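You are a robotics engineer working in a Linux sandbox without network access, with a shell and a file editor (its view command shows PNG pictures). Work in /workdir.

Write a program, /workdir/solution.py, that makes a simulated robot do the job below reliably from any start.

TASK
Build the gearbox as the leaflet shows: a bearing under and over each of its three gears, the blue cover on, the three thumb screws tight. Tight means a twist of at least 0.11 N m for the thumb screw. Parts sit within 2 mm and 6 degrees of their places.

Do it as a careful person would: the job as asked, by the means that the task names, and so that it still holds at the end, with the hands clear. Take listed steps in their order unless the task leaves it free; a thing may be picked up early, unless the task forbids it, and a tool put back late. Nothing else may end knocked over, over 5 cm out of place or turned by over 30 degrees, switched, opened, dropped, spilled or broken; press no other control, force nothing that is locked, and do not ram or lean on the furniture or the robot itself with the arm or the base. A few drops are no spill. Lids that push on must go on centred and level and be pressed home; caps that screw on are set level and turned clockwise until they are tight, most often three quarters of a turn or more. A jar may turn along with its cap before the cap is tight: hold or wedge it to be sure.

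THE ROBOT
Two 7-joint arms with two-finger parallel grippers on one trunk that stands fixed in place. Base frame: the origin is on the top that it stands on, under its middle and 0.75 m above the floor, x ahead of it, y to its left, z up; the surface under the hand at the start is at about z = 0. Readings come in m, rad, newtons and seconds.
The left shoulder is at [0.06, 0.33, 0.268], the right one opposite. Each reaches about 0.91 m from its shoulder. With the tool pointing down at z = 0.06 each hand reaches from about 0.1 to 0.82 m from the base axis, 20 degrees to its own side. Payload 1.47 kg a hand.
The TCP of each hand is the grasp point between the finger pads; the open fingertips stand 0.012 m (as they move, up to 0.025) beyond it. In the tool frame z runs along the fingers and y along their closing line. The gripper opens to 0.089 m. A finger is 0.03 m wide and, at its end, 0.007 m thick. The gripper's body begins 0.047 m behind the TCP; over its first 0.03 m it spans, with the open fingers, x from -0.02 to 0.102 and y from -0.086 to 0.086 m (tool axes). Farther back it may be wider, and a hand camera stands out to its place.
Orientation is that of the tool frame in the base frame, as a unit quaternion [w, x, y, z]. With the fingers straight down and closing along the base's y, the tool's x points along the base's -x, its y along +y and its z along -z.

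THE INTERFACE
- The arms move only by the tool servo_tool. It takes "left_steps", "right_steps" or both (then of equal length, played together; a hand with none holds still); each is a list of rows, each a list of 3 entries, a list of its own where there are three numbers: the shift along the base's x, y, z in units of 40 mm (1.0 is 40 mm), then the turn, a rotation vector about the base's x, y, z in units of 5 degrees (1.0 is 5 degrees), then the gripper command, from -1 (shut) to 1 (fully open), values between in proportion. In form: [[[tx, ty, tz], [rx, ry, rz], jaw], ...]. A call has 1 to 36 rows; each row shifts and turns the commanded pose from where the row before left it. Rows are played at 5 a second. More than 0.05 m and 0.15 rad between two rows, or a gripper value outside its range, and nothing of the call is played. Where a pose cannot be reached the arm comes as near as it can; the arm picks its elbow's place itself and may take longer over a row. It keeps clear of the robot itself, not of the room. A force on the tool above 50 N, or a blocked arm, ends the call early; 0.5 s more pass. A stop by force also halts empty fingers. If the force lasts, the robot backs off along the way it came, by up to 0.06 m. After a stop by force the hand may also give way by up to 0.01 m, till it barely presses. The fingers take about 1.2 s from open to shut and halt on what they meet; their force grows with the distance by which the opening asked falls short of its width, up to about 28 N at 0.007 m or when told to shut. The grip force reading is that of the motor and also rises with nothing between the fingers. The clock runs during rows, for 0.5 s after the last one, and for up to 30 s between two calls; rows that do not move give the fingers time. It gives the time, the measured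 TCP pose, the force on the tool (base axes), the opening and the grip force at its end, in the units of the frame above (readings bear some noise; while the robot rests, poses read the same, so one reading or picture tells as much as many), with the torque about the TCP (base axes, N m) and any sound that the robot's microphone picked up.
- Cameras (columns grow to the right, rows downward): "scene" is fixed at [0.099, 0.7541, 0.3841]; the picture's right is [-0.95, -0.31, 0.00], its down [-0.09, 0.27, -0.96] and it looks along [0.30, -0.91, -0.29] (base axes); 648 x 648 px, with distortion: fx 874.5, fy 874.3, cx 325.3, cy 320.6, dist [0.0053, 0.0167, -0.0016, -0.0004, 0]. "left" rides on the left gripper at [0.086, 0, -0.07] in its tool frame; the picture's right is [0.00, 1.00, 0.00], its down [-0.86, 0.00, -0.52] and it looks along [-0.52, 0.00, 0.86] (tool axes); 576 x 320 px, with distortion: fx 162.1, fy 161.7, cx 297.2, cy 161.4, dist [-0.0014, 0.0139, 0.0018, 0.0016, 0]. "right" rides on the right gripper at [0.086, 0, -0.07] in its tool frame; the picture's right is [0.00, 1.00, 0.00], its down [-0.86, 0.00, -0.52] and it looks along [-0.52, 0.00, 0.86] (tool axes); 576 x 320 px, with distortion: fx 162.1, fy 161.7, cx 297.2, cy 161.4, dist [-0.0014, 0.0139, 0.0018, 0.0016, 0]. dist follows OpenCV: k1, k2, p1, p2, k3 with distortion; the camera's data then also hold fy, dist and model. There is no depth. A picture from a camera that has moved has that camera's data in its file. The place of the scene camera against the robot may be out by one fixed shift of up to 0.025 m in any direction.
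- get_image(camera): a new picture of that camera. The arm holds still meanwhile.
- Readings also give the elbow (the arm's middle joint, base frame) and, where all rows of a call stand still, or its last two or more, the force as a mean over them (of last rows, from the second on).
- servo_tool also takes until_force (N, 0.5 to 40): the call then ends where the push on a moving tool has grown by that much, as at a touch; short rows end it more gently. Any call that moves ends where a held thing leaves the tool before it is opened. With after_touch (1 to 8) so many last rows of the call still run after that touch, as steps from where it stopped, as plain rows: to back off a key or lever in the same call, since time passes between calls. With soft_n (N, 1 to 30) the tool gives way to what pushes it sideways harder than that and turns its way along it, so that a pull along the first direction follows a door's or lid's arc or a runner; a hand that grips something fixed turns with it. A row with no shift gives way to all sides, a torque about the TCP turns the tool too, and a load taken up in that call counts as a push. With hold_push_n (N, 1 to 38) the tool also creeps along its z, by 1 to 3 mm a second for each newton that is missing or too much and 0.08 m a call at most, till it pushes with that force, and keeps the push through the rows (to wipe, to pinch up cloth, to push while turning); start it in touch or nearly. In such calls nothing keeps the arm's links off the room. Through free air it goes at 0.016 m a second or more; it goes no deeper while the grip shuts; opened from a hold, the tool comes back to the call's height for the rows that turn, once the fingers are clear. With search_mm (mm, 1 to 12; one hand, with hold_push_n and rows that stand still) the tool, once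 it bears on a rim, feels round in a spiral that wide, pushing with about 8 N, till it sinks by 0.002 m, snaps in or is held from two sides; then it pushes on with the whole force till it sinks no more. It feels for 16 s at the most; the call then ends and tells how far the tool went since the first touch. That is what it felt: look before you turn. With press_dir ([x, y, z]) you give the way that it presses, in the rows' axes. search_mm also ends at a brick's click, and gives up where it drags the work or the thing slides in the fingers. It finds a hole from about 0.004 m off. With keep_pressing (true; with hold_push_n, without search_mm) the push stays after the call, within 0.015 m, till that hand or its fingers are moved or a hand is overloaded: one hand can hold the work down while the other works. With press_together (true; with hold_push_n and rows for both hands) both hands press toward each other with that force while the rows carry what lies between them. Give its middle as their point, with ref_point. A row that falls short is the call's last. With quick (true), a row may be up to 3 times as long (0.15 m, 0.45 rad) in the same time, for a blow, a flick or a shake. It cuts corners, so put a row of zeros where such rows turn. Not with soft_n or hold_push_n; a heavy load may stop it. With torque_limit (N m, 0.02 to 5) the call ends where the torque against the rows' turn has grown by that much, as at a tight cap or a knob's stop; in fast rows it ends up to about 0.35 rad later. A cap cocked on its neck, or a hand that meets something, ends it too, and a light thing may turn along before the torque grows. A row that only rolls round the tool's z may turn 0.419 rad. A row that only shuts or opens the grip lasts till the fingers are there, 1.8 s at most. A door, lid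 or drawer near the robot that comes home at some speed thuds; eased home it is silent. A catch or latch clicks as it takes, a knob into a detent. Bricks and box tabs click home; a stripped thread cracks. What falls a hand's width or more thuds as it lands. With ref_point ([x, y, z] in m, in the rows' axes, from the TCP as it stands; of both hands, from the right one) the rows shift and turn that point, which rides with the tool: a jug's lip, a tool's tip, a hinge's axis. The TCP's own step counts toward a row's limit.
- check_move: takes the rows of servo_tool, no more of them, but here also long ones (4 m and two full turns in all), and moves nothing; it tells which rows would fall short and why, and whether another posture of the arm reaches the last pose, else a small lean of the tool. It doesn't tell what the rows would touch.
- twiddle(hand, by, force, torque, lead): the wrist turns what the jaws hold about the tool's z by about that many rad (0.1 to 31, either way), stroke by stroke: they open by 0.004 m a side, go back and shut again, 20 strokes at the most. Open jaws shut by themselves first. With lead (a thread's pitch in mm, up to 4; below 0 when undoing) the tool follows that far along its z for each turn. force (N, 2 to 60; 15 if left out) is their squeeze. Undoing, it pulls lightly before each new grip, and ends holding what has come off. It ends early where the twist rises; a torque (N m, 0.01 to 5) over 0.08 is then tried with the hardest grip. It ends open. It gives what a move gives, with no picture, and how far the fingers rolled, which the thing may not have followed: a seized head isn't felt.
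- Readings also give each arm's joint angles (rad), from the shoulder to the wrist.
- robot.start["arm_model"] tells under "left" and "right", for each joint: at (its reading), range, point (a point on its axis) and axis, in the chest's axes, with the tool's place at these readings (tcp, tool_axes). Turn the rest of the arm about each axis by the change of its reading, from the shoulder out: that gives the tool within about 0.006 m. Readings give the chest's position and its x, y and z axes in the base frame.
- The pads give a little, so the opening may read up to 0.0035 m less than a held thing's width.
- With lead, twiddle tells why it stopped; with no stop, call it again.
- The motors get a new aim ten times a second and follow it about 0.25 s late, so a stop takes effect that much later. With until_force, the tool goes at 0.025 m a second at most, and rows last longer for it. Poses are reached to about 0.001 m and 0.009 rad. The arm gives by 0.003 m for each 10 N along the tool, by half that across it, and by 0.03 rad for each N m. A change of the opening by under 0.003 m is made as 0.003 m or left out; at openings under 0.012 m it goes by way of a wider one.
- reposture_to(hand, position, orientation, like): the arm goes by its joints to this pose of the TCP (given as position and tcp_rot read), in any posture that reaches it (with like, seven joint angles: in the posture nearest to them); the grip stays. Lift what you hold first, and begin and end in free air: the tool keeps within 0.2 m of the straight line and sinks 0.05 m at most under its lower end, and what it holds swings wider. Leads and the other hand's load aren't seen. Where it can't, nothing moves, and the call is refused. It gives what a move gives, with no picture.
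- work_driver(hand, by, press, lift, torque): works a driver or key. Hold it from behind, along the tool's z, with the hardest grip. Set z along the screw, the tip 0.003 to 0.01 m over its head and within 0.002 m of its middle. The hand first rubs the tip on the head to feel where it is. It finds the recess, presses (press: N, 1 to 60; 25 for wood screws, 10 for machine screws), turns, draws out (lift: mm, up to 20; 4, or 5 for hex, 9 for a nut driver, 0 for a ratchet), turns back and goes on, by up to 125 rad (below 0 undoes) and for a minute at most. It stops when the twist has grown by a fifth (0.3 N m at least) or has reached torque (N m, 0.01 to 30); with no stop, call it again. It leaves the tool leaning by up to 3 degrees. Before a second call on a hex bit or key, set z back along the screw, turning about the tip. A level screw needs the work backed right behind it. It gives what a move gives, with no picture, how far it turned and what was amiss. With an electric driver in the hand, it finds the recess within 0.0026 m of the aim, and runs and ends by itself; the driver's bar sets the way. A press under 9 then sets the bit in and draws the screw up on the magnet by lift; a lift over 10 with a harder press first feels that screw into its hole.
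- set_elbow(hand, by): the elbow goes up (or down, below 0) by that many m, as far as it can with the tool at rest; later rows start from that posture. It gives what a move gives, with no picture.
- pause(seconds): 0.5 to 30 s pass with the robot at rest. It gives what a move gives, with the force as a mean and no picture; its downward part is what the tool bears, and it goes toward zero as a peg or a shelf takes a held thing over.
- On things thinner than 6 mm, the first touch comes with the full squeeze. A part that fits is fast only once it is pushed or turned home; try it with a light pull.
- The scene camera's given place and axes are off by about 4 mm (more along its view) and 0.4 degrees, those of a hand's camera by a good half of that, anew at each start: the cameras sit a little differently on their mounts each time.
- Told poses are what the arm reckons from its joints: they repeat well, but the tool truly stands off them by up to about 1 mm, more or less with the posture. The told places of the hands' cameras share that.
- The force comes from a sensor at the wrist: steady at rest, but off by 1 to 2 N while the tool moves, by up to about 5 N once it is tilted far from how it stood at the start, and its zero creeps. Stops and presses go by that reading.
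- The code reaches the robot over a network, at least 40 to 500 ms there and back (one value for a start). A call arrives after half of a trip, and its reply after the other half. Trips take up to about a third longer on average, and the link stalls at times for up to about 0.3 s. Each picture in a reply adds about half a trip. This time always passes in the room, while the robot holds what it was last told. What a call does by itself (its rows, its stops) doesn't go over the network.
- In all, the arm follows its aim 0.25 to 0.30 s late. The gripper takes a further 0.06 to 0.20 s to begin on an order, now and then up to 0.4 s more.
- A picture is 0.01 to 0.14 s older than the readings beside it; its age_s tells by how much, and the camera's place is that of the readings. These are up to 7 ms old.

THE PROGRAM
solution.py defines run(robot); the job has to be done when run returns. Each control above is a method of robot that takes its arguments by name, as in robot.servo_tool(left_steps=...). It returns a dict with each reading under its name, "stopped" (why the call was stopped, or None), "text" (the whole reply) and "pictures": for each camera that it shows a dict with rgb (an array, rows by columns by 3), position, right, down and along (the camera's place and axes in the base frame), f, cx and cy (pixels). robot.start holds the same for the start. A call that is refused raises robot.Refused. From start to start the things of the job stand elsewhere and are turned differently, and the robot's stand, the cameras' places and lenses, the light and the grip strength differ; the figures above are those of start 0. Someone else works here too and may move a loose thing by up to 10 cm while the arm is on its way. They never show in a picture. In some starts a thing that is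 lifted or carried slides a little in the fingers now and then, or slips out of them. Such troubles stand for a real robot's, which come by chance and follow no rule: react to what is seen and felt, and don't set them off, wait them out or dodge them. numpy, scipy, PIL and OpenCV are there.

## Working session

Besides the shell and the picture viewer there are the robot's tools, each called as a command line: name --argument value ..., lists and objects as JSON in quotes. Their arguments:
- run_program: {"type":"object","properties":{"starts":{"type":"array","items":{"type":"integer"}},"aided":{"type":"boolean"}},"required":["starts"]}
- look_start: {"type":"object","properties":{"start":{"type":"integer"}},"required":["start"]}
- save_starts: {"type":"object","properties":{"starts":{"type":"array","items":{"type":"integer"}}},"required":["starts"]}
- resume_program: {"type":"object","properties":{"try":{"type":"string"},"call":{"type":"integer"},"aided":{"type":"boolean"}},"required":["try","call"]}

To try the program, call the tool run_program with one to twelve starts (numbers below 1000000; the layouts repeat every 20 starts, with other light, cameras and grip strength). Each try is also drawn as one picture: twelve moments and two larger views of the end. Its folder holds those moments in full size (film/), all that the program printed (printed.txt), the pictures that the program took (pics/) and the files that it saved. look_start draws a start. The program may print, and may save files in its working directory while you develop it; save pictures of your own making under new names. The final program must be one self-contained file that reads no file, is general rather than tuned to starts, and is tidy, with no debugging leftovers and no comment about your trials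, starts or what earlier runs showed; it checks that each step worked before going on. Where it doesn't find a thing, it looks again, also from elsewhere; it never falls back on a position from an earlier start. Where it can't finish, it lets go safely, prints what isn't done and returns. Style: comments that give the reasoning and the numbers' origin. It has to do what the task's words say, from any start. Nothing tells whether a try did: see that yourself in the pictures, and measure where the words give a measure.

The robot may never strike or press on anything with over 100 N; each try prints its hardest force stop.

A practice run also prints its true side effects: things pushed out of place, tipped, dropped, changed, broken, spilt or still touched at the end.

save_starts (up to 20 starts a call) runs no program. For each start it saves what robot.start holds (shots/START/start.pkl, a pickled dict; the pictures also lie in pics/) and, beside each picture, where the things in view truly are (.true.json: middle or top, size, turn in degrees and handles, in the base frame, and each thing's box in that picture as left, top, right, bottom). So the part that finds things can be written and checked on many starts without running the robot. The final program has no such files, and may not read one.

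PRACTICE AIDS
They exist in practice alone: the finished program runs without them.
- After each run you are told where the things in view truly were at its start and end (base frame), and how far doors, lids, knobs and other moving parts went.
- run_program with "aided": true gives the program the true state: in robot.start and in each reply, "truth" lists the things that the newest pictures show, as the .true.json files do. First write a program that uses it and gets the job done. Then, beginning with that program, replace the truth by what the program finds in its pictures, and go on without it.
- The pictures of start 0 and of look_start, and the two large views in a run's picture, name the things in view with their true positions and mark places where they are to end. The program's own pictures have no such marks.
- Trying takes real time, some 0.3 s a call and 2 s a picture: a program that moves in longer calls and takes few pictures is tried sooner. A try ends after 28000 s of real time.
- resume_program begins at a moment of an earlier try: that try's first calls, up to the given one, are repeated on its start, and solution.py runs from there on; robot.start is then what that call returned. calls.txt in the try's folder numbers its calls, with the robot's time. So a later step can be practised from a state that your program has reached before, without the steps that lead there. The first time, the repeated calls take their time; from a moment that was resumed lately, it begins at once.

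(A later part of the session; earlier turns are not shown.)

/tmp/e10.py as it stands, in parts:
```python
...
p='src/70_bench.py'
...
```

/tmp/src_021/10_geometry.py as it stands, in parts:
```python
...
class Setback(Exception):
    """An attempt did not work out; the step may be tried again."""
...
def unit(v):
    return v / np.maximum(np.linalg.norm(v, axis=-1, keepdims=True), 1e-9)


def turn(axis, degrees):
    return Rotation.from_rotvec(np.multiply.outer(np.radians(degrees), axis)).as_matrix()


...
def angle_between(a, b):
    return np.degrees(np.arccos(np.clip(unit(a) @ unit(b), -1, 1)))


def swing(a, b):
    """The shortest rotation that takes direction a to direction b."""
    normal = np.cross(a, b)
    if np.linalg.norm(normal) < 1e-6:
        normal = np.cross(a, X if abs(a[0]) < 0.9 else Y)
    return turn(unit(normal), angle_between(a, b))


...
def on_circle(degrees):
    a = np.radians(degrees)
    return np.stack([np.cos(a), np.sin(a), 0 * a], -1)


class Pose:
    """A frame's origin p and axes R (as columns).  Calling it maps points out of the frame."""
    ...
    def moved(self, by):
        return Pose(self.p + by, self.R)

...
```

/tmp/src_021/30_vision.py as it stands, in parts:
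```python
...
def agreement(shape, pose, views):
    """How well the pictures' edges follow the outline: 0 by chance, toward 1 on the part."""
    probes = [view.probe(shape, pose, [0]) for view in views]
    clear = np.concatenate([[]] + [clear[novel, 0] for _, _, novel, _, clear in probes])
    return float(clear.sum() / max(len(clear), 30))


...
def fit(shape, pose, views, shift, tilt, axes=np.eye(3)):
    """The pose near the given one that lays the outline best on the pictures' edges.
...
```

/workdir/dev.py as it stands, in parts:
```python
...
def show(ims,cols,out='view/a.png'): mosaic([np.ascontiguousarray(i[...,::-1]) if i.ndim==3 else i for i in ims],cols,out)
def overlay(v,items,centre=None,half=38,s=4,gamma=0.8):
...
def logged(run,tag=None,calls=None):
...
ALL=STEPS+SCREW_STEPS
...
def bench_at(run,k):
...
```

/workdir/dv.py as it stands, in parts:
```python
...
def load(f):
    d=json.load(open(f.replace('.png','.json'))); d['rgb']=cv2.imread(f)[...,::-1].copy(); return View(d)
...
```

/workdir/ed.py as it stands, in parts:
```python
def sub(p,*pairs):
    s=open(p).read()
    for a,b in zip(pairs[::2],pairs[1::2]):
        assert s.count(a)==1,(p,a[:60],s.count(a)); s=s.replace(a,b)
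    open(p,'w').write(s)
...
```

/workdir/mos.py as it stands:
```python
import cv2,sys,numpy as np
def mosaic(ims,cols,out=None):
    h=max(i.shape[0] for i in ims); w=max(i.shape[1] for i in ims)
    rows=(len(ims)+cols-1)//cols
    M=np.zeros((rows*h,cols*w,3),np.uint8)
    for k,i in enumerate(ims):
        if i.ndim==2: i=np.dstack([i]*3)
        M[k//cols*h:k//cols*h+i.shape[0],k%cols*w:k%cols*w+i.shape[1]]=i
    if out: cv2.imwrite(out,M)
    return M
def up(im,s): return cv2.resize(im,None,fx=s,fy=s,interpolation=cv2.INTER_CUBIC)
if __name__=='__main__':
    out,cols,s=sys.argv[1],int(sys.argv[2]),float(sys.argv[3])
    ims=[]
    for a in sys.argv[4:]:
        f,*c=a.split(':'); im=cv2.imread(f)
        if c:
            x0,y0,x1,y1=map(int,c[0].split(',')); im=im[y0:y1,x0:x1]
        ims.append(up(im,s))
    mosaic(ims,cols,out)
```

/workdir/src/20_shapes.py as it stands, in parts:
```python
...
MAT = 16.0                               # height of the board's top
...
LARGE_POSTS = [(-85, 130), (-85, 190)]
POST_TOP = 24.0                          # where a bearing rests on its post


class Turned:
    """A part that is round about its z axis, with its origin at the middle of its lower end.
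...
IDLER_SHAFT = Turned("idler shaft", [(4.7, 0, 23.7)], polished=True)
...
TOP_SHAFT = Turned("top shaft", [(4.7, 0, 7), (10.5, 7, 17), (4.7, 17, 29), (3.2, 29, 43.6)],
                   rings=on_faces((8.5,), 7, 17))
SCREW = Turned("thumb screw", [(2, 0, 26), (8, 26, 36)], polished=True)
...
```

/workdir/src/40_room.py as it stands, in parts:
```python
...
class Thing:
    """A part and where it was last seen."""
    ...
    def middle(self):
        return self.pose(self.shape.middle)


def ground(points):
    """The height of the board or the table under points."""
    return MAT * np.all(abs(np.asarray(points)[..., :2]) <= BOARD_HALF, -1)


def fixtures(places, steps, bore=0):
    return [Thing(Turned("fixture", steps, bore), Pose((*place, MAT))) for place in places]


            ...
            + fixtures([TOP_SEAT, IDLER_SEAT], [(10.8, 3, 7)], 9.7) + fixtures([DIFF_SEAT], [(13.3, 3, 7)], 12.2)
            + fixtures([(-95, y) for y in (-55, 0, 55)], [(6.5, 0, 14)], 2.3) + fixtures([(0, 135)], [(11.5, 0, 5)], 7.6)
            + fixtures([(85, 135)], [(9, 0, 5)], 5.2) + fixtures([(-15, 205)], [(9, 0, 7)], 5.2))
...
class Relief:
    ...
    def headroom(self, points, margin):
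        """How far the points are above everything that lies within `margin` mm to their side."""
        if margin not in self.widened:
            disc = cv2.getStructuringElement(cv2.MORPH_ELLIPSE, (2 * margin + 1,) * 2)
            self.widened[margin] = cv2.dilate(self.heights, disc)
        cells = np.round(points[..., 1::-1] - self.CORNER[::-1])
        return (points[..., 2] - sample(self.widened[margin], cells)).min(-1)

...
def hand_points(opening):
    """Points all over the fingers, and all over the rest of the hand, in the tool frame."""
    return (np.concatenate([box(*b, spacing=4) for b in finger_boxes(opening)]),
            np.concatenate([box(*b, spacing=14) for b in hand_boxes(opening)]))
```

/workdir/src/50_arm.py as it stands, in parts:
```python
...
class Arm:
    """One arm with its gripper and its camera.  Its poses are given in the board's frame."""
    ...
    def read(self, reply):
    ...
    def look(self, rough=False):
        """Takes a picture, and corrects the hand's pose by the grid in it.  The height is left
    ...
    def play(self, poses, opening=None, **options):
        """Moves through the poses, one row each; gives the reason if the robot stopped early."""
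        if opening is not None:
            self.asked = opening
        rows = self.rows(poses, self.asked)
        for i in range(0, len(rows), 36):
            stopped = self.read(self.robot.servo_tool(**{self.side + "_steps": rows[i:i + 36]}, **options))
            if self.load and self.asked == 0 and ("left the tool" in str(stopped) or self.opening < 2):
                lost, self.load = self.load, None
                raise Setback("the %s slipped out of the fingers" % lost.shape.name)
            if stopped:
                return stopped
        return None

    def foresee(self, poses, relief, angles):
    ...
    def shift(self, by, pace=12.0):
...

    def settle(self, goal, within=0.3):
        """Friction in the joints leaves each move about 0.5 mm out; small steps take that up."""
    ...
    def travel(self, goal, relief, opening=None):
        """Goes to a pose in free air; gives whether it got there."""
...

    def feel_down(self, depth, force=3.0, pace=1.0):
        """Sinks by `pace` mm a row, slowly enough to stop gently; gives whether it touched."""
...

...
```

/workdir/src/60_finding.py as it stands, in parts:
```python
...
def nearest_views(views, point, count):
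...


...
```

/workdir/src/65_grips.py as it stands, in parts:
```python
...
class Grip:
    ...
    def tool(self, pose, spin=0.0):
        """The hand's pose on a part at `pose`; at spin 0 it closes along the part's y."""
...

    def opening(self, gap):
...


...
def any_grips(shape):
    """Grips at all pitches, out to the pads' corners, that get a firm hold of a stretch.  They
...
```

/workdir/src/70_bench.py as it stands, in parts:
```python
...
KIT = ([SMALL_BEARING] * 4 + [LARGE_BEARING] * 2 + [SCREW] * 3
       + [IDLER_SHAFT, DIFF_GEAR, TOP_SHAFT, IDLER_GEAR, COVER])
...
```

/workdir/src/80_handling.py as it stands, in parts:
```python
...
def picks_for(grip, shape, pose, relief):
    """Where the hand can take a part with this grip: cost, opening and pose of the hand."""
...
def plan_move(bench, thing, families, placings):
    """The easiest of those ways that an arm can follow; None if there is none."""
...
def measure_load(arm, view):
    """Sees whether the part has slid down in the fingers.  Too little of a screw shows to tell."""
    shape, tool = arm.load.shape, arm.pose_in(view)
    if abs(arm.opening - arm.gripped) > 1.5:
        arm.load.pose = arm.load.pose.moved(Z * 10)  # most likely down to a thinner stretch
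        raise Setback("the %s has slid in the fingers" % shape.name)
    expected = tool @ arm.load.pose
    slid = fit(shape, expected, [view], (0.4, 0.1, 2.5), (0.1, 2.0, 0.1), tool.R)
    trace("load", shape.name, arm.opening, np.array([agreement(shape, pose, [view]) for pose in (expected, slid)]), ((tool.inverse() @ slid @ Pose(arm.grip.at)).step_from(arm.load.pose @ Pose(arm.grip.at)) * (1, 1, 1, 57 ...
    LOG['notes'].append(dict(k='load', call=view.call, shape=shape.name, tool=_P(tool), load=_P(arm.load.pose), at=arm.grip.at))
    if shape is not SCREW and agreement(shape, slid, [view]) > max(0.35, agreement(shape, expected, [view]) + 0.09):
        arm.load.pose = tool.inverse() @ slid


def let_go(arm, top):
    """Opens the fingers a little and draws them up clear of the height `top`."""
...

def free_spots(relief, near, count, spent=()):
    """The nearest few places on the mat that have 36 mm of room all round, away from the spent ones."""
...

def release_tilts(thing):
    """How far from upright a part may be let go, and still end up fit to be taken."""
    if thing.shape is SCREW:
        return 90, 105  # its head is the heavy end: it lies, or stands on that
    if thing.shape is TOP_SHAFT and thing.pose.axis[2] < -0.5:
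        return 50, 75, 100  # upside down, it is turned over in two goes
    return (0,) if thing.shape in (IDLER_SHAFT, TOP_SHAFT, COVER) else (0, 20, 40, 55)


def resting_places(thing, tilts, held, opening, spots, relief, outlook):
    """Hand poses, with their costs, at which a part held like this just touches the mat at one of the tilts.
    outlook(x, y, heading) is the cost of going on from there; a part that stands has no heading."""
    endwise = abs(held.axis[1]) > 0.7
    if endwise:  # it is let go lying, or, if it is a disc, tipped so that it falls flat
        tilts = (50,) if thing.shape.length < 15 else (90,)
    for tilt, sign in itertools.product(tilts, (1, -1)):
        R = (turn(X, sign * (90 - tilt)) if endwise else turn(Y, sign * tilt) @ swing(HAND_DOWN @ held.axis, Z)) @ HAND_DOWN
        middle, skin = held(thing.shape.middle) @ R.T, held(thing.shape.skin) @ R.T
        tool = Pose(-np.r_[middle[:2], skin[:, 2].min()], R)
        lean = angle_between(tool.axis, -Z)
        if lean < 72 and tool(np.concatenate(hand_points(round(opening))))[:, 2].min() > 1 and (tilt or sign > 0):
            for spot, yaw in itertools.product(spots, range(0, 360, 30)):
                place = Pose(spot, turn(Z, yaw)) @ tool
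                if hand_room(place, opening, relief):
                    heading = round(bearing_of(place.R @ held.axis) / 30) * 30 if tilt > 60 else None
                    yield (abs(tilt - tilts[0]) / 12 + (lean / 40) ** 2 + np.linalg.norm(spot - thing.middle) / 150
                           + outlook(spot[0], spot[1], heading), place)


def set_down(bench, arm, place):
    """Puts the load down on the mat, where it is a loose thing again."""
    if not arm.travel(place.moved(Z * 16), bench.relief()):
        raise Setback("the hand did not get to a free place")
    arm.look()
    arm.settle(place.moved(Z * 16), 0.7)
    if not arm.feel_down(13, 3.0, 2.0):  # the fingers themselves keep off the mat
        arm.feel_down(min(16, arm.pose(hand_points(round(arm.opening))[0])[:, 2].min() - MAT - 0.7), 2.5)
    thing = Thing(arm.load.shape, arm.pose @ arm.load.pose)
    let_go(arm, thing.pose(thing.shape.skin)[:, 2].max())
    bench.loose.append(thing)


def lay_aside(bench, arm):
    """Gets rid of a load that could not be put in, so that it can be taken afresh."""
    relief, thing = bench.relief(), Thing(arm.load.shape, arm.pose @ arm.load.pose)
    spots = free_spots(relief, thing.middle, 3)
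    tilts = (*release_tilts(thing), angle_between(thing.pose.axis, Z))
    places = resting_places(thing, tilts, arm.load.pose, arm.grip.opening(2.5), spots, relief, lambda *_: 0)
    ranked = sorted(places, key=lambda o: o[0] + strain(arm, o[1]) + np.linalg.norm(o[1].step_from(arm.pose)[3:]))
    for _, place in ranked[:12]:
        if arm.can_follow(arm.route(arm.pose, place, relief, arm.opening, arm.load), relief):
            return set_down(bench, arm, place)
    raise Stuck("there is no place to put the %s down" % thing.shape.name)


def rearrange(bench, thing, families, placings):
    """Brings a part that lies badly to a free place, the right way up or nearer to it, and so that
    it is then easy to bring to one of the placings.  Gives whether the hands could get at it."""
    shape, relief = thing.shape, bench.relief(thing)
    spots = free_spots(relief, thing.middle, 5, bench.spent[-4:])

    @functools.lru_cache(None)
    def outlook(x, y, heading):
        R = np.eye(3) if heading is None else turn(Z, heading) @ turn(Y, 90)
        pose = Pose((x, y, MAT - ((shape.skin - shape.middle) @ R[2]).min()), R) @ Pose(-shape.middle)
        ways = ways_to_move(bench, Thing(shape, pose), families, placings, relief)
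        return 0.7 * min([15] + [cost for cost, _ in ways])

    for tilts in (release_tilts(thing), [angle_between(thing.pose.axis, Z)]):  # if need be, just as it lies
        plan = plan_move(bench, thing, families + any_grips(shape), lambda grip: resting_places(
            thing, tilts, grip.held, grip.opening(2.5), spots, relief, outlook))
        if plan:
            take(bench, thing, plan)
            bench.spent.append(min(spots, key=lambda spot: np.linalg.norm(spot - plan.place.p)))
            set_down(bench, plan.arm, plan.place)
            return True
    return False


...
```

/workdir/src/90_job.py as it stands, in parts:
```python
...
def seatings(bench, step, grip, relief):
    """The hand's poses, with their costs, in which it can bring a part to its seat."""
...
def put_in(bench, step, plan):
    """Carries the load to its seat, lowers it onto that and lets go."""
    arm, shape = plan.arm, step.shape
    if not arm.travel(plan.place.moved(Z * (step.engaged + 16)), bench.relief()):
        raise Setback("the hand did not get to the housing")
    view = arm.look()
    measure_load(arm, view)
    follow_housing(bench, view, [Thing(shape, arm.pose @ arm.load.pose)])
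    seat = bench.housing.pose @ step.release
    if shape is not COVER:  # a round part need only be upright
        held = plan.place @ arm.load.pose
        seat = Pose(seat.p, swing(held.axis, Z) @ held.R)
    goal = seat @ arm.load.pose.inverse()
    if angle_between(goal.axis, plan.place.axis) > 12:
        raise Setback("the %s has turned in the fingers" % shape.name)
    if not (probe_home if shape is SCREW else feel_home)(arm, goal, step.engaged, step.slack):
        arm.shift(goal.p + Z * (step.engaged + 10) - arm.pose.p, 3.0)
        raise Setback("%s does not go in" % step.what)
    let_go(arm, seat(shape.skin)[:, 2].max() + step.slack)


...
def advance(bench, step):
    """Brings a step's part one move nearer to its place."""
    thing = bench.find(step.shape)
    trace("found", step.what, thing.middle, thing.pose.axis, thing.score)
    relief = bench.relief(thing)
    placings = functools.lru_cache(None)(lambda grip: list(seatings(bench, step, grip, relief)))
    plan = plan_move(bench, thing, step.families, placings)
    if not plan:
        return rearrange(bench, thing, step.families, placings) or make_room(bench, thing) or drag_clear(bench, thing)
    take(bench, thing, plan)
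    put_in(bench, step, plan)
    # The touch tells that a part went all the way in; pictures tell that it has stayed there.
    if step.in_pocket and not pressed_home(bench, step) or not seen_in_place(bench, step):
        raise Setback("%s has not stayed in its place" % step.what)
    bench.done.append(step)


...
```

View /workdir/view/a.png

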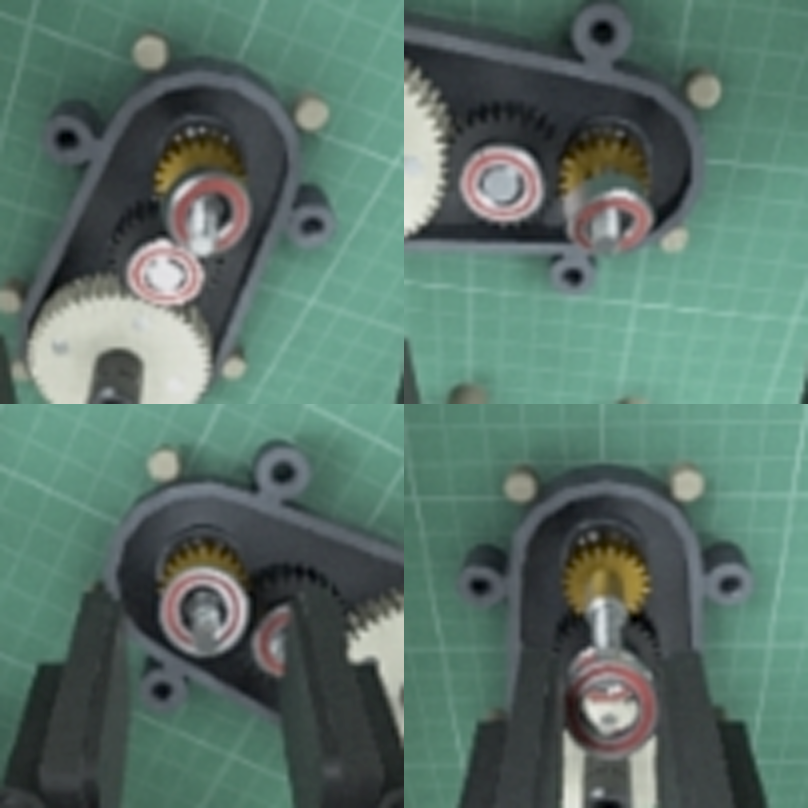

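```bash
cd /workdir && cat > /tmp/pl3.py <<'EOF'
exec(open("/workdir/dev.py").read())
LOG=dict(notes=[])
Arm.stage=lambda *a:True
b=bench_at('022_start108',3); step=ALL[3]; shape=IDLER_SHAFT
old=[t for t in b.loose if t.shape is shape][0]; b.loose.remove(old)
thing=Thing(shape,Pose((80,81,20.7),swing(Z,unit(np.array((0.42,0.91,0)))))@Pose(-shape.middle)); b.loose.append(thing)
relief=b.relief(thing); spots=free_spots(relief,thing.middle,5)
for fam in any_grips(shape):
    for g in fam:
        picks=list(picks_for(g,shape,thing.pose,relief))
        pl=list(resting_places(thing,(0,),g.held,g.opening(2.5),spots,relief,lambda *a:0)) if picks else []
        if picks: print(g.width,g.at,g.held(g.at),g.held.axis,round(g.cost,1),len(picks),len(pl))
EOF
python3 /tmp/pl3.py
```

```text
9.6 [ 0.  0. 19.] [-12.    0.   22.3] [0.87 0.   0.5 ] 1.6 1 0
9.6 [ 0.  0. 19.] [-10.    0.   23.8] [0.87 0.   0.5 ] 1.9 1 0
9.6 [ 0.  0. 19.] [-12.    0.   22.3] [0.97 0.   0.26] 1.2 1 0
9.6 [ 0.  0. 19.] [-7.   0.  23.8] [0.97 0.   0.26] 1.6 1 0
9.6 [ 0.  0. 19.] [-10.    0.   23.8] [0.97 0.   0.26] 1.9 1 0
9.6 [ 0.  0. 19.] [-7.   0.  22.3] [ 1.  0. -0.] 0.4 1 0
9.6 [ 0.  0. 19.] [ 0.   0.  22.3] [ 1.  0. -0.] 0.4 1 0
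9.6 [ 0.  0. 19.] [ 7.   0.  22.3] [ 1.  0. -0.] 0.4 1 0
9.6 [ 0.  0. 19.] [-7.   0.  23.8] [ 1.  0. -0.] 0.4 1 0
9.6 [ 0.  0. 19.] [ 0.   0.  23.8] [ 1.  0. -0.] 0.4 1 0
9.6 [ 0.  0. 19.] [ 7.   0.  23.8] [ 1.  0. -0.] 0.4 1 0
9.6 [ 0.  0. 19.] [10.   0.  22.3] [ 1.  0. -0.] 0.6 1 0
9.6 [ 0.  0. 19.] [10.   0.  23.8] [ 1.  0. -0.] 0.7 1 0
9.6 [ 0.  0. 19.] [-10.    0.   22.3] [ 1.  0. -0.] 0.7 1 0
9.6 [ 0.  0. 19.] [-10.    0.   23.8] [ 1.  0. -0.] 0.8 1 0
9.6 [ 0.  0. 19.] [12.   0.  22.3] [ 1.  0. -0.] 1.2 1 0
9.6 [ 0.  0. 19.] [-12.    0.   22.3] [ 1.  0. -0.] 1.3 1 0
9.6 [ 0.  0. 19.] [12.   0.  23.8] [ 1.  0. -0.] 1.3 1 0
9.6 [ 0.  0. 19.] [-12.    0.   23.8] [ 1.  0. -0.] 1.3 1 0
9.6 [ 0.  0. 19.] [12.   0.  22.3] [ 0.97  0.   -0.26] 1.1 1 0
9.6 [ 0.  0. 19.] [ 7.   0.  23.8] [ 0.97  0.   -0.26] 1.7 1 0
9.6 [ 0.  0. 19.] [10.   0.  23.8] [ 0.97  0.   -0.26] 1.9 1 0
9.6 [ 0.  0. 19.] [12.   0.  22.3] [ 0.87  0.   -0.5 ] 1.6 1 0
9.6 [ 0.  0. 19.] [10.   0.  23.8] [ 0.87  0.   -0.5 ] 1.9 1 0
9.6 [ 0.  0. 19.] [-12.    0.   22.3] [-0.87  0.   -0.5 ] 1.6 1 0
9.6 [ 0.  0. 19.] [-10.    0.   23.8] [-0.87  0.   -0.5 ] 1.9 1 0
9.6 [ 0.  0. 19.] [-12.    0.   22.3] [-0.97  0.   -0.26] 1.1 1 0
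9.6 [ 0.  0. 19.] [-7.   0.  23.8] [-0.97  0.   -0.26] 1.7 1 0
9.6 [ 0.  0. 19.] [-10.    0.   23.8] [-0.97  0.   -0.26] 1.9 1 0
9.6 [ 0.  0. 19.] [-7.   0.  22.3] [-1.  0. -0.] 0.4 1 0
9.6 [ 0.  0. 19.] [ 0.   0.  22.3] [-1.  0. -0.] 0.4 1 0
9.6 [ 0.  0. 19.] [ 7.   0.  22.3] [-1.  0. -0.] 0.4 1 0
9.6 [ 0.  0. 19.] [-7.   0.  23.8] [-1.  0. -0.] 0.4 1 0
9.6 [ 0.  0. 19.] [ 0.   0.  23.8] [-1.  0. -0.] 0.4 1 0
9.6 [ 0.  0. 19.] [ 7.   0.  23.8] [-1.  0. -0.] 0.4 1 0
9.6 [ 0.  0. 19.] [-10.    0.   22.3] [-1.  0. -0.] 0.6 1 0
9.6 [ 0.  0. 19.] [-10.    0.   23.8] [-1.  0. -0.] 0.7 1 0
9.6 [ 0.  0. 19.] [10.   0.  22.3] [-1.  0. -0.] 0.7 1 0
9.6 [ 0.  0. 19.] [10.   0.  23.8] [-1.  0. -0.] 0.8 1 0
9.6 [ 0.  0. 19.] [-12.    0.   22.3] [-1.  0. -0.] 1.2 1 0
9.6 [ 0.  0. 19.] [12.   0.  22.3] [-1.  0. -0.] 1.3 1 0
9.6 [ 0.  0. 19.] [-12.    0.   23.8] [-1.  0. -0.] 1.3 1 0
9.6 [ 0.  0. 19.] [12.   0.  23.8] [-1.  0. -0.] 1.3 1 0
9.6 [ 0.  0. 19.] [12.   0.  22.3] [-0.97  0.    0.26] 1.2 1 0
9.6 [ 0.  0. 19.] [ 7.   0.  23.8] [-0.97  0.    0.26] 1.6 1 0
9.6 [ 0.  0. 19.] [10.   0.  23.8] [-0.97  0.    0.26] 1.9 1 0
9.6 [ 0.  0. 19.] [12.   0.  22.3] [-0.87  0.    0.5 ] 1.6 1 0
9.6 [ 0.  0. 19.] [10.   0.  23.8] [-0.87  0.    0.5 ] 1.9 1 0
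9.6 [ 0.  0. 12.] [-12.    0.   22.3] [0.87 0.   0.5 ] 1.6 1 0
9.6 [ 0.  0. 12.] [-10.    0.   23.8] [0.87 0.   0.5 ] 1.9 1 0
9.6 [ 0.  0. 12.] [-12.    0.   22.3] [0.97 0.   0.26] 1.2 1 0
9.6 [ 0.  0. 12.] [-7.   0.  23.8] [0.97 0.   0.26] 1.6 1 0
9.6 [ 0.  0. 12.] [-10.    0.   23.8] [0.97 0.   0.26] 1.9 1 0
9.6 [ 0.  0. 12.] [-7.   0.  22.3] [ 1.  0. -0.] 0.4 1 0
9.6 [ 0.  0. 12.] [ 0.   0.  22.3] [ 1.  0. -0.] 0.4 1 0
9.6 [ 0.  0. 12.] [ 7.   0.  22.3] [ 1.  0. -0.] 0.4 1 0
9.6 [ 0.  0. 12.] [-7.   0.  23.8] [ 1.  0. -0.] 0.4 1 0
9.6 [ 0.  0. 12.] [ 0.   0.  23.8] [ 1.  0. -0.] 0.4 1 0
9.6 [ 0.  0. 12.] [ 7.   0.  23.8] [ 1.  0. -0.] 0.4 1 0
9.6 [ 0.  0. 12.] [10.   0.  22.3] [ 1.  0. -0.] 0.6 1 0
9.6 [ 0.  0. 12.] [10.   0.  23.8] [ 1.  0. -0.] 0.7 1 0
9.6 [ 0.  0. 12.] [-10.    0.   22.3] [ 1.  0. -0.] 0.7 1 0
9.6 [ 0.  0. 12.] [-10.    0.   23.8] [ 1.  0. -0.] 0.8 1 0
9.6 [ 0.  0. 12.] [12.   0.  22.3] [ 1.  0. -0.] 1.2 1 0
9.6 [ 0.  0. 12.] [-12.    0.   22.3] [ 1.  0. -0.] 1.3 1 0
9.6 [ 0.  0. 12.] [12.   0.  23.8] [ 1.  0. -0.] 1.3 1 0
9.6 [ 0.  0. 12.] [-12.    0.   23.8] [ 1.  0. -0.] 1.3 1 0
9.6 [ 0.  0. 12.] [12.   0.  22.3] [ 0.97  0.   -0.26] 1.1 1 0
9.6 [ 0.  0. 12.] [ 7.   0.  23.8] [ 0.97  0.   -0.26] 1.7 1 0
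9.6 [ 0.  0. 12.] [10.   0.  23.8] [ 0.97  0.   -0.26] 1.9 1 0
9.6 [ 0.  0. 12.] [12.   0.  22.3] [ 0.87  0.   -0.5 ] 1.6 1 0
9.6 [ 0.  0. 12.] [10.   0.  23.8] [ 0.87  0.   -0.5 ] 1.9 1 0
9.6 [ 0.  0. 12.] [-12.    0.   22.3] [-0.87  0.   -0.5 ] 1.6 1 0
9.6 [ 0.  0. 12.] [-10.    0.   23.8] [-0.87  0.   -0.5 ] 1.9 1 0
9.6 [ 0.  0. 12.] [-12.    0.   22.3] [-0.97  0.   -0.26] 1.1 1 0
9.6 [ 0.  0. 12.] [-7.   0.  23.8] [-0.97  0.   -0.26] 1.7 1 0
9.6 [ 0.  0. 12.] [-10.    0.   23.8] [-0.97  0.   -0.26] 1.9 1 0
9.6 [ 0.  0. 12.] [-7.   0.  22.3] [-1.  0. -0.] 0.4 1 0
9.6 [ 0.  0. 12.] [ 0.   0.  22.3] [-1.  0. -0.] 0.4 1 0
9.6 [ 0.  0. 12.] [ 7.   0.  22.3] [-1.  0. -0.] 0.4 1 0
9.6 [ 0.  0. 12.] [-7.   0.  23.8] [-1.  0. -0.] 0.4 1 0
9.6 [ 0.  0. 12.] [ 0.   0.  23.8] [-1.  0. -0.] 0.4 1 0
9.6 [ 0.  0. 12.] [ 7.   0.  23.8] [-1.  0. -0.] 0.4 1 0
9.6 [ 0.  0. 12.] [-10.    0.   22.3] [-1.  0. -0.] 0.6 1 0
9.6 [ 0.  0. 12.] [-10.    0.   23.8] [-1.  0. -0.] 0.7 1 0
9.6 [ 0.  0. 12.] [10.   0.  22.3] [-1.  0. -0.] 0.7 1 0
9.6 [ 0.  0. 12.] [10.   0.  23.8] [-1.  0. -0.] 0.8 1 0
9.6 [ 0.  0. 12.] [-12.    0.   22.3] [-1.  0. -0.] 1.2 1 0
9.6 [ 0.  0. 12.] [12.   0.  22.3] [-1.  0. -0.] 1.3 1 0
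9.6 [ 0.  0. 12.] [-12.    0.   23.8] [-1.  0. -0.] 1.3 1 0
9.6 [ 0.  0. 12.] [12.   0.  23.8] [-1.  0. -0.] 1.3 1 0
9.6 [ 0.  0. 12.] [12.   0.  22.3] [-0.97  0.    0.26] 1.2 1 0
9.6 [ 0.  0. 12.] [ 7.   0.  23.8] [-0.97  0.    0.26] 1.6 1 0
9.6 [ 0.  0. 12.] [10.   0.  23.8] [-0.97  0.    0.26] 1.9 1 0
9.6 [ 0.  0. 12.] [12.   0.  22.3] [-0.87  0.    0.5 ] 1.6 1 0
9.6 [ 0.  0. 12.] [10.   0.  23.8] [-0.87  0.    0.5 ] 1.9 1 0
23.7 [ 0.    0.   11.85] [ 0.    0.   22.39] [ 0. -1. -0.] 3.0 1 120
23.7 [ 0.    0.   11.85] [-10.     0.    22.39] [ 0. -1. -0.] 3.0 2 118
23.7 [ 0.    0.   11.85] [10.    0.   22.39] [ 0. -1. -0.] 3.0 2 118
23.7 [ 0.    0.   11.85] [ 0.    0.   24.89] [ 0. -1. -0.] 3.0 3 120
23.7 [ 0.    0.   11.85] [-10.     0.    24.89] [ 0. -1. -0.] 3.0 4 118
23.7 [ 0.    0.   11.85] [10.    0.   24.89] [ 0. -1. -0.] 3.0 2 118
23.7 [ 0.    0.   11.85] [ 0.    0.   22.39] [ 0.  1. -0.] 3.0 1 120
23.7 [ 0.    0.   11.85] [-10.     0.    22.39] [ 0.  1. -0.] 3.0 2 118
23.7 [ 0.    0.   11.85] [10.    0.   22.39] [ 0.  1. -0.] 3.0 2 118
23.7 [ 0.    0.   11.85] [ 0.    0.   24.89] [ 0.  1. -0.] 3.0 3 120
23.7 [ 0.    0.   11.85] [-10.     0.    24.89] [ 0.  1. -0.] 3.0 3 118
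23.7 [ 0.    0.   11.85] [10.    0.   24.89] [ 0.  1. -0.] 3.0 3 118
```

```bash
cd /workdir && cp -r src /tmp/src_022 && cat > /tmp/v.py <<'EOF'
exec(open("/workdir/dev.py").read())
ims=[]
for run in ('022_start108','022_start117'):
    vs=[v for v in logged(run,calls=range(0,330)) if v.registered]
    for y in (-55,0,55):
        sh=Turned('s',[(6.5,0,14)],2.3); p=Pose((-95,y,16)); close=nearest_views(vs,p(sh.middle),8)
        f=fit(sh,p,close,(1,1,1),0); print(run,y,f.p,agreement(sh,f,close),agreement(sh,p,close))
        ims.append(overlay(close[0],[(sh,p)],half=22,s=6))
show(ims,3)
EOF
python3 /tmp/v.py; python3 - <<'EOF'
import pickle
for c in pickle.load(open('/workdir/runs/022_start109/log.pkl','rb'))['calls']:
    if c['n'] in (887,894,900): print(c['n'],c['out']['stopped'])
EOF
```

```text
022_start108 -55 [-94.89 -55.07  15.83] 0.8305535258281395 0.8257993650788946
022_start108 0 [-94.92  -0.05  15.78] 0.8563315116130702 0.8534440680989489
022_start108 55 [-94.92  54.94  15.76] 0.8352692349094915 0.8328252934367434
022_start117 -55 [-94.99 -55.08  15.78] 0.8368342725511473 0.8317949046385172
022_start117 0 [-94.95  -0.08  15.75] 0.8560930836723343 0.8467199016491492
022_start117 55 [-94.95  54.91  15.82] 0.8352239494445463 0.8349421314731257
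887 stopped in row 4 (left hand): the force on the tool changed by as much as was asked; the commanded pose now lies on the row's line, as far along as the tool got
894 None
900 stopped in row 2 (left hand): the force on the tool passed its limit at 58 N (the readings are from after the stop); the commanded pose is now the measured one
```

View /workdir/view/a.png

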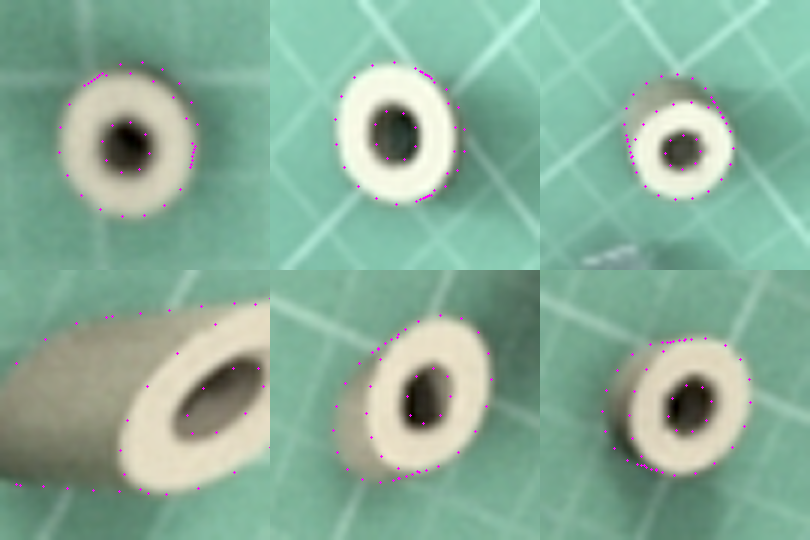

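```bash
cd /workdir && cat > /tmp/e.py <<'EOF'
import sys; sys.path.insert(0,'/workdir')
from ed import *
sub('src/20_shapes.py','''POST_TOP = 24.0                          # where a bearing rests on its post
''','''POST_TOP = 24.0                          # where a bearing rests on its post
SLEEVES, SLEEVE_TOP = [(-95, -55), (-95, 0), (-95, 55)], 30.0
''')
sub('src/40_room.py','''fixtures([(-95, y) for y in (-55, 0, 55)], [(6.5, 0, 14)], 2.3)''','''fixtures(SLEEVES, [(6.5, 0, SLEEVE_TOP - MAT)], 2.3)''')
sub('src/50_arm.py','''            if self.load and self.asked == 0 and ("left the tool" in str(stopped) or self.opening < 2):
                lost, self.load = self.load, None
                raise Setback("the %s slipped out of the fingers" % lost.shape.name)
            if stopped:
                return stopped
        return None
''','''            if self.load and self.asked == 0:
                self.check_hold(stopped)
            if stopped:
                return stopped
        return None

    def check_hold(self, stopped):
        """Raises a Setback if the fingers no longer hold their load as they took it."""
        name = self.load.shape.name
        if "left the tool" in str(stopped) or self.opening < 2:
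            self.load = None
            raise Setback("the %s slipped out of the fingers" % name)
        if abs(self.opening - self.gripped) > 1.5:
            self.gripped = self.opening
            self.load.pose = self.load.pose.moved(Z * 10)  # most likely down to a thinner stretch
            raise Setback("the %s has slid in the fingers" % name)
''')
sub('src/80_handling.py','''    if abs(arm.opening - arm.gripped) > 1.5:
        arm.load.pose = arm.load.pose.moved(Z * 10)  # most likely down to a thinner stretch
        raise Setback("the %s has slid in the fingers" % shape.name)
''','',
'''def release_tilts(thing):''','''def free_sleeves(relief):
    """The idler shaft is shorter than the pads are wide, so a leaning hand can only stand it up on
    something raised, such as the flat top of a sleeve."""
    tops = np.array([(*sleeve, SLEEVE_TOP) for sleeve in SLEEVES])
    return list(tops[relief.headroom(tops[:, None], 4) > -0.5])


def release_tilts(thing):''',
'''    """Hand poses, with their costs, at which a part held like this just touches the mat at one of the tilts.
    outlook(x, y, heading) is the cost of going on from there; a part that stands has no heading."""''',
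'''    """Hand poses, with their costs, at which a part held like this just touches a spot at one of the tilts.
    outlook(spot, heading) is the cost of going on from there; a part that stands has no heading."""''',
'''        lean = angle_between(tool.axis, -Z)
        if lean < 72 and tool(np.concatenate(hand_points(round(opening))))[:, 2].min() > 1 and (tilt or sign > 0):
            for spot, yaw in itertools.product(spots, range(0, 360, 30)):
''','''        lean, lowest = angle_between(tool.axis, -Z), tool(np.concatenate(hand_points(round(opening))))[:, 2].min()
        if lean < 72 and (tilt or sign > 0):
            usable = [spot for spot in spots if spot[2] + lowest > MAT + 1 and (spot[2] == MAT or not tilt)]
            for spot, yaw in itertools.product(usable, range(0, 360, 30)):
''',
'''outlook(spot[0], spot[1], heading), place)''','''outlook(tuple(spot), heading), place)''',
'''def set_down(bench, arm, place):
    """Puts the load down on the mat, where it is a loose thing again."""
    if not arm.travel(place.moved(Z * 16), bench.relief()):
        raise Setback("the hand did not get to a free place")
    arm.look()
    arm.settle(place.moved(Z * 16), 0.7)
    if not arm.feel_down(13, 3.0, 2.0):  # the fingers themselves keep off the mat
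''','''def set_down(bench, arm, place, by_feel=16):
    """Puts the load down, the last mm by feel; it is then a loose thing again."""
    if not arm.travel(place.moved(Z * by_feel), bench.relief()):
        raise Setback("the hand did not get to a free place")
    arm.look()
    arm.settle(place.moved(Z * by_feel), 0.7)
    if not arm.feel_down(by_feel - 3, 3.0, 2.0):  # the fingers themselves keep off the mat
''',
'''    """Gets rid of a load that could not be put in, so that it can be taken afresh."""''',
'''    """Gets rid of a load that could not be put in, so that it can be taken afresh.  It may hang
    lower than is thought, by as much as the longest part."""''',
'''return set_down(bench, arm, place)
    raise Stuck''','''return set_down(bench, arm, place, TOP_SHAFT.length)
    raise Stuck''',
'''    spots = free_spots(relief, thing.middle, 5, bench.spent[-4:])

    @functools.lru_cache(None)
    def outlook(x, y, heading):
        R = np.eye(3) if heading is None else turn(Z, heading) @ turn(Y, 90)
        pose = Pose((x, y, MAT - ((shape.skin - shape.middle) @ R[2]).min()), R) @ Pose(-shape.middle)
''','''    spots = free_spots(relief, thing.middle, 5, bench.spent[-4:])
    if shape is IDLER_SHAFT and 30 < angle_between(thing.pose.axis, Z) < 150:
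        spots += free_sleeves(relief)

    @functools.lru_cache(None)
    def outlook(spot, heading):
        R = np.eye(3) if heading is None else turn(Z, heading) @ turn(Y, 90)
        pose = Pose(spot - Z * ((shape.skin - shape.middle) @ R[2]).min(), R) @ Pose(-shape.middle)
''')
sub('src/90_job.py','''    if not (probe_home if shape is SCREW else feel_home)(arm, goal, step.engaged, step.slack):
        arm.shift(goal.p + Z * (step.engaged + 10) - arm.pose.p, 3.0)
        raise Setback("%s does not go in" % step.what)
    let_go(arm, seat(shape.skin)[:, 2].max() + step.slack)
''','''    top = seat(shape.skin)[:, 2].max()
    try:
        home = (probe_home if shape is SCREW else feel_home)(arm, goal, step.engaged, step.slack)
    except Setback:  # it has left the pads, and they may have closed on a shaft: that has to stay
        let_go(arm, top + step.engaged)
        raise
    if not home:
        arm.shift(goal.p + Z * (step.engaged + 10) - arm.pose.p, 3.0)
        raise Setback("%s does not go in" % step.what)
    let_go(arm, top + step.slack)
''',
'''    plan = plan_move(bench, thing, step.families, placings)
    if not plan:
''','''    # The tilt of a part that leans on something is too uncertain for its seat: it is laid level first.
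    plan = thing.rests_level() and plan_move(bench, thing, step.families, placings)
    if not plan:
''')
sub('src/40_room.py','''        return self.pose(self.shape.middle)
''','''        return self.pose(self.shape.middle)

    def rests_level(self):
        return min(abs(angle_between(self.pose.axis, Z) - rest) for rest in self.shape.rests) < 3
''')
EOF
python3 /tmp/e.py && cat > /tmp/pl3.py <<'EOF'
exec(open("/workdir/dev.py").read())
LOG=dict(notes=[])
Arm.stage=lambda *a:True
take=lambda *a:None; set_down=lambda b,arm,place:print('   set down',place.p)
rng=np.random.default_rng(1)
for run in ('022_start108','022_start117','022_start104'):
  for i in range(5):
    b=bench_at(run,3); step=ALL[3]; shape=IDLER_SHAFT
    old=[t for t in b.loose if t.shape is shape][0]; b.loose.remove(old)
    while True:
        p=np.r_[rng.uniform(-190,130),rng.uniform(-250,300),0]; p[2]=ground(p)+4.7
        thing=Thing(shape,Pose(p,swing(Z,on_circle(rng.uniform(0,360))))@Pose(-shape.middle))
        if abs(b.relief().headroom(thing.pose(shape.skin),0))<0.3: break
    b.loose.append(thing); relief=b.relief(thing); t0=time.time()
    placings = functools.lru_cache(None)(lambda grip: list(seatings(b, step, grip, relief)))
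    print(run,p,thing.pose.axis); print(rearrange(b,thing,step.families,placings),round(time.time()-t0,1))
for s in KIT[3:]: print(s.name,s.rests)
EOF
python3 /tmp/pl3.py
```

```text
022_start108 [ 74.86 -24.94  20.7 ] [-0.95 -0.31  0.  ]
plan idler shaft right 13.74 0 pick [0. 0.]/-72 place [0. 0.]/-60 33.7 23.7 [ 0.    0.   22.39]
   set down [80.    0.   43.09]
True 6.7
022_start108 [-181.18  164.43    4.7 ] [-0.97 -0.24 -0.  ]
plan idler shaft right 11.0 0 pick [-7. 29.]/-166 place [60. -0.]/-90 19.6 9.6 [10.   0.  23.8]
   set down [-95.    29.39  52.24]
True 6.6
022_start108 [-100.27   16.86   20.7 ] [ 0.99 -0.12 -0.  ]
plan idler shaft right 16.63 0 pick [0. 0.]/-97 place [0. 0.]/-120 33.7 23.7 [ 0.    0.   22.39]
   set down [  20.   -100.     43.09]
True 6.4
022_start108 [117.73 148.63  20.7 ] [-0.97 -0.26  0.  ]
plan idler shaft right 7.97 0 pick [  8. -29.]/15 place [52. 30.]/-60 19.6 9.6 [12.   0.  22.3]
   set down [-82.34  33.08  49.76]
True 6.6
022_start108 [58.54 87.15 20.7 ] [ 0.87 -0.5   0.  ]
plan idler shaft right 8.38 2 pick [-15. -26.]/-30 place [ -0. -60.]/180 19.6 9.6 [12.   0.  22.3]
   set down [-120.31   55.     42.76]
True 6.8
022_start117 [-177.33   40.72    4.7 ] [-0.97  0.25 -0.  ]
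plan idler shaft right 15.68 0 pick [ 8. 29.]/165 place [30. 52.]/-30 19.6 9.6 [12.   0.  22.3]
   set down [-73.08 -12.66  42.76]
True 6.3
022_start117 [  -0.26 -106.95   20.7 ] [ 0.54 -0.84  0.  ]
plan idler shaft right 6.39 0 pick [-25. -16.]/-58 place [52. 30.]/-60 19.6 9.6 [12.   0.  22.3]
   set down [-82.34 -76.92  49.76]
True 6.5
022_start117 [-128.78 -205.15   20.7 ] [ 0.61 -0.79 -0.  ]
plan idler shaft left 8.64 0 pick [-24. -18.]/-52 place [-30.  52.]/30 19.6 9.6 [12.   0.  22.3]
   set down [-73.08 -42.34  49.76]
True 6.7
022_start117 [ 85.61 232.1   20.7 ] [-0.98  0.18  0.  ]
plan idler shaft right 7.76 0 pick [ -5. -30.]/-10 place [30. 52.]/-30 19.6 9.6 [12.   0.  22.3]
   set down [-73.08  42.34  49.76]
True 7.0
022_start117 [-102.3 -246.1   20.7] [-0.61 -0.79  0.  ]
plan idler shaft left 7.03 0 pick [-24.  18.]/-128 place [-52.  30.]/60 19.6 9.6 [12.   0.  22.3]
   set down [-82.34 -33.08  49.76]
True 6.8
022_start104 [ 40.37 209.56  20.7 ] [-0.2   0.98  0.  ]
plan idler shaft left 5.89 0 pick [29.  6.]/101 place [-52.  30.]/60 19.6 9.6 [12.   0.  22.3]
   set down [-82.34  76.92  49.76]
True 6.8
022_start104 [-121.13  101.63   20.7 ] [ 0.34 -0.94  0.  ]
plan idler shaft left 5.13 0 pick [28. 10.]/110 place [-52.  30.]/60 19.6 9.6 [12.   0.  22.3]
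   set down [-82.34  76.92  49.76]
True 6.7
022_start104 [ 118.37 -167.21   20.7 ] [-0.99  0.11  0.  ]
plan idler shaft left 8.1 0 pick [ -3. -30.]/-6 place [-30.  52.]/30 19.6 9.6 [12.   0.  22.3]
   set down [-73.08 -42.34  49.76]
True 6.7
022_start104 [ 96.31 -17.51  20.7 ] [-0.85 -0.53  0.  ]
plan idler shaft left 5.8 0 pick [ 16. -25.]/32 place [-30.  52.]/30 19.6 9.6 [12.   0.  22.3]
   set down [-73.08 -42.34  49.76]
True 6.8
022_start104 [-182.16  120.4     4.7 ] [ 0.87 -0.49  0.  ]
plan idler shaft left 18.95 0 pick [0. 0.]/61 place [0. 0.]/90 33.7 23.7 [-10.     0.    22.39]
   set down [40.   90.   43.09]
True 6.7
small bearing [np.float64(0.0), np.float64(90.0), np.float64(180.0)]
large bearing [np.float64(0.0), np.float64(90.0), np.float64(180.0)]
large bearing [np.float64(0.0), np.float64(90.0), np.float64(180.0)]
thumb screw [np.float64(0.0), np.float64(77.0), np.float64(90.0), np.float64(180.0)]
thumb screw [np.float64(0.0), np.float64(77.0), np.float64(90.0), np.float64(180.0)]
thumb screw [np.float64(0.0), np.float64(77.0), np.float64(90.0), np.float64(180.0)]
idler shaft [np.float64(0.0), np.float64(90.0), np.float64(180.0)]
differential gear [np.float64(0.0), np.float64(20.9), np.float64(90.0), np.float64(139.4), np.float64(180.0)]
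top shaft [np.float64(0.0), np.float64(50.4), np.float64(90.0), np.float64(105.3), np.float64(180.0)]
idler gear [np.float64(0.0), np.float64(90.0), np.float64(180.0)]
cover [0.0]
```

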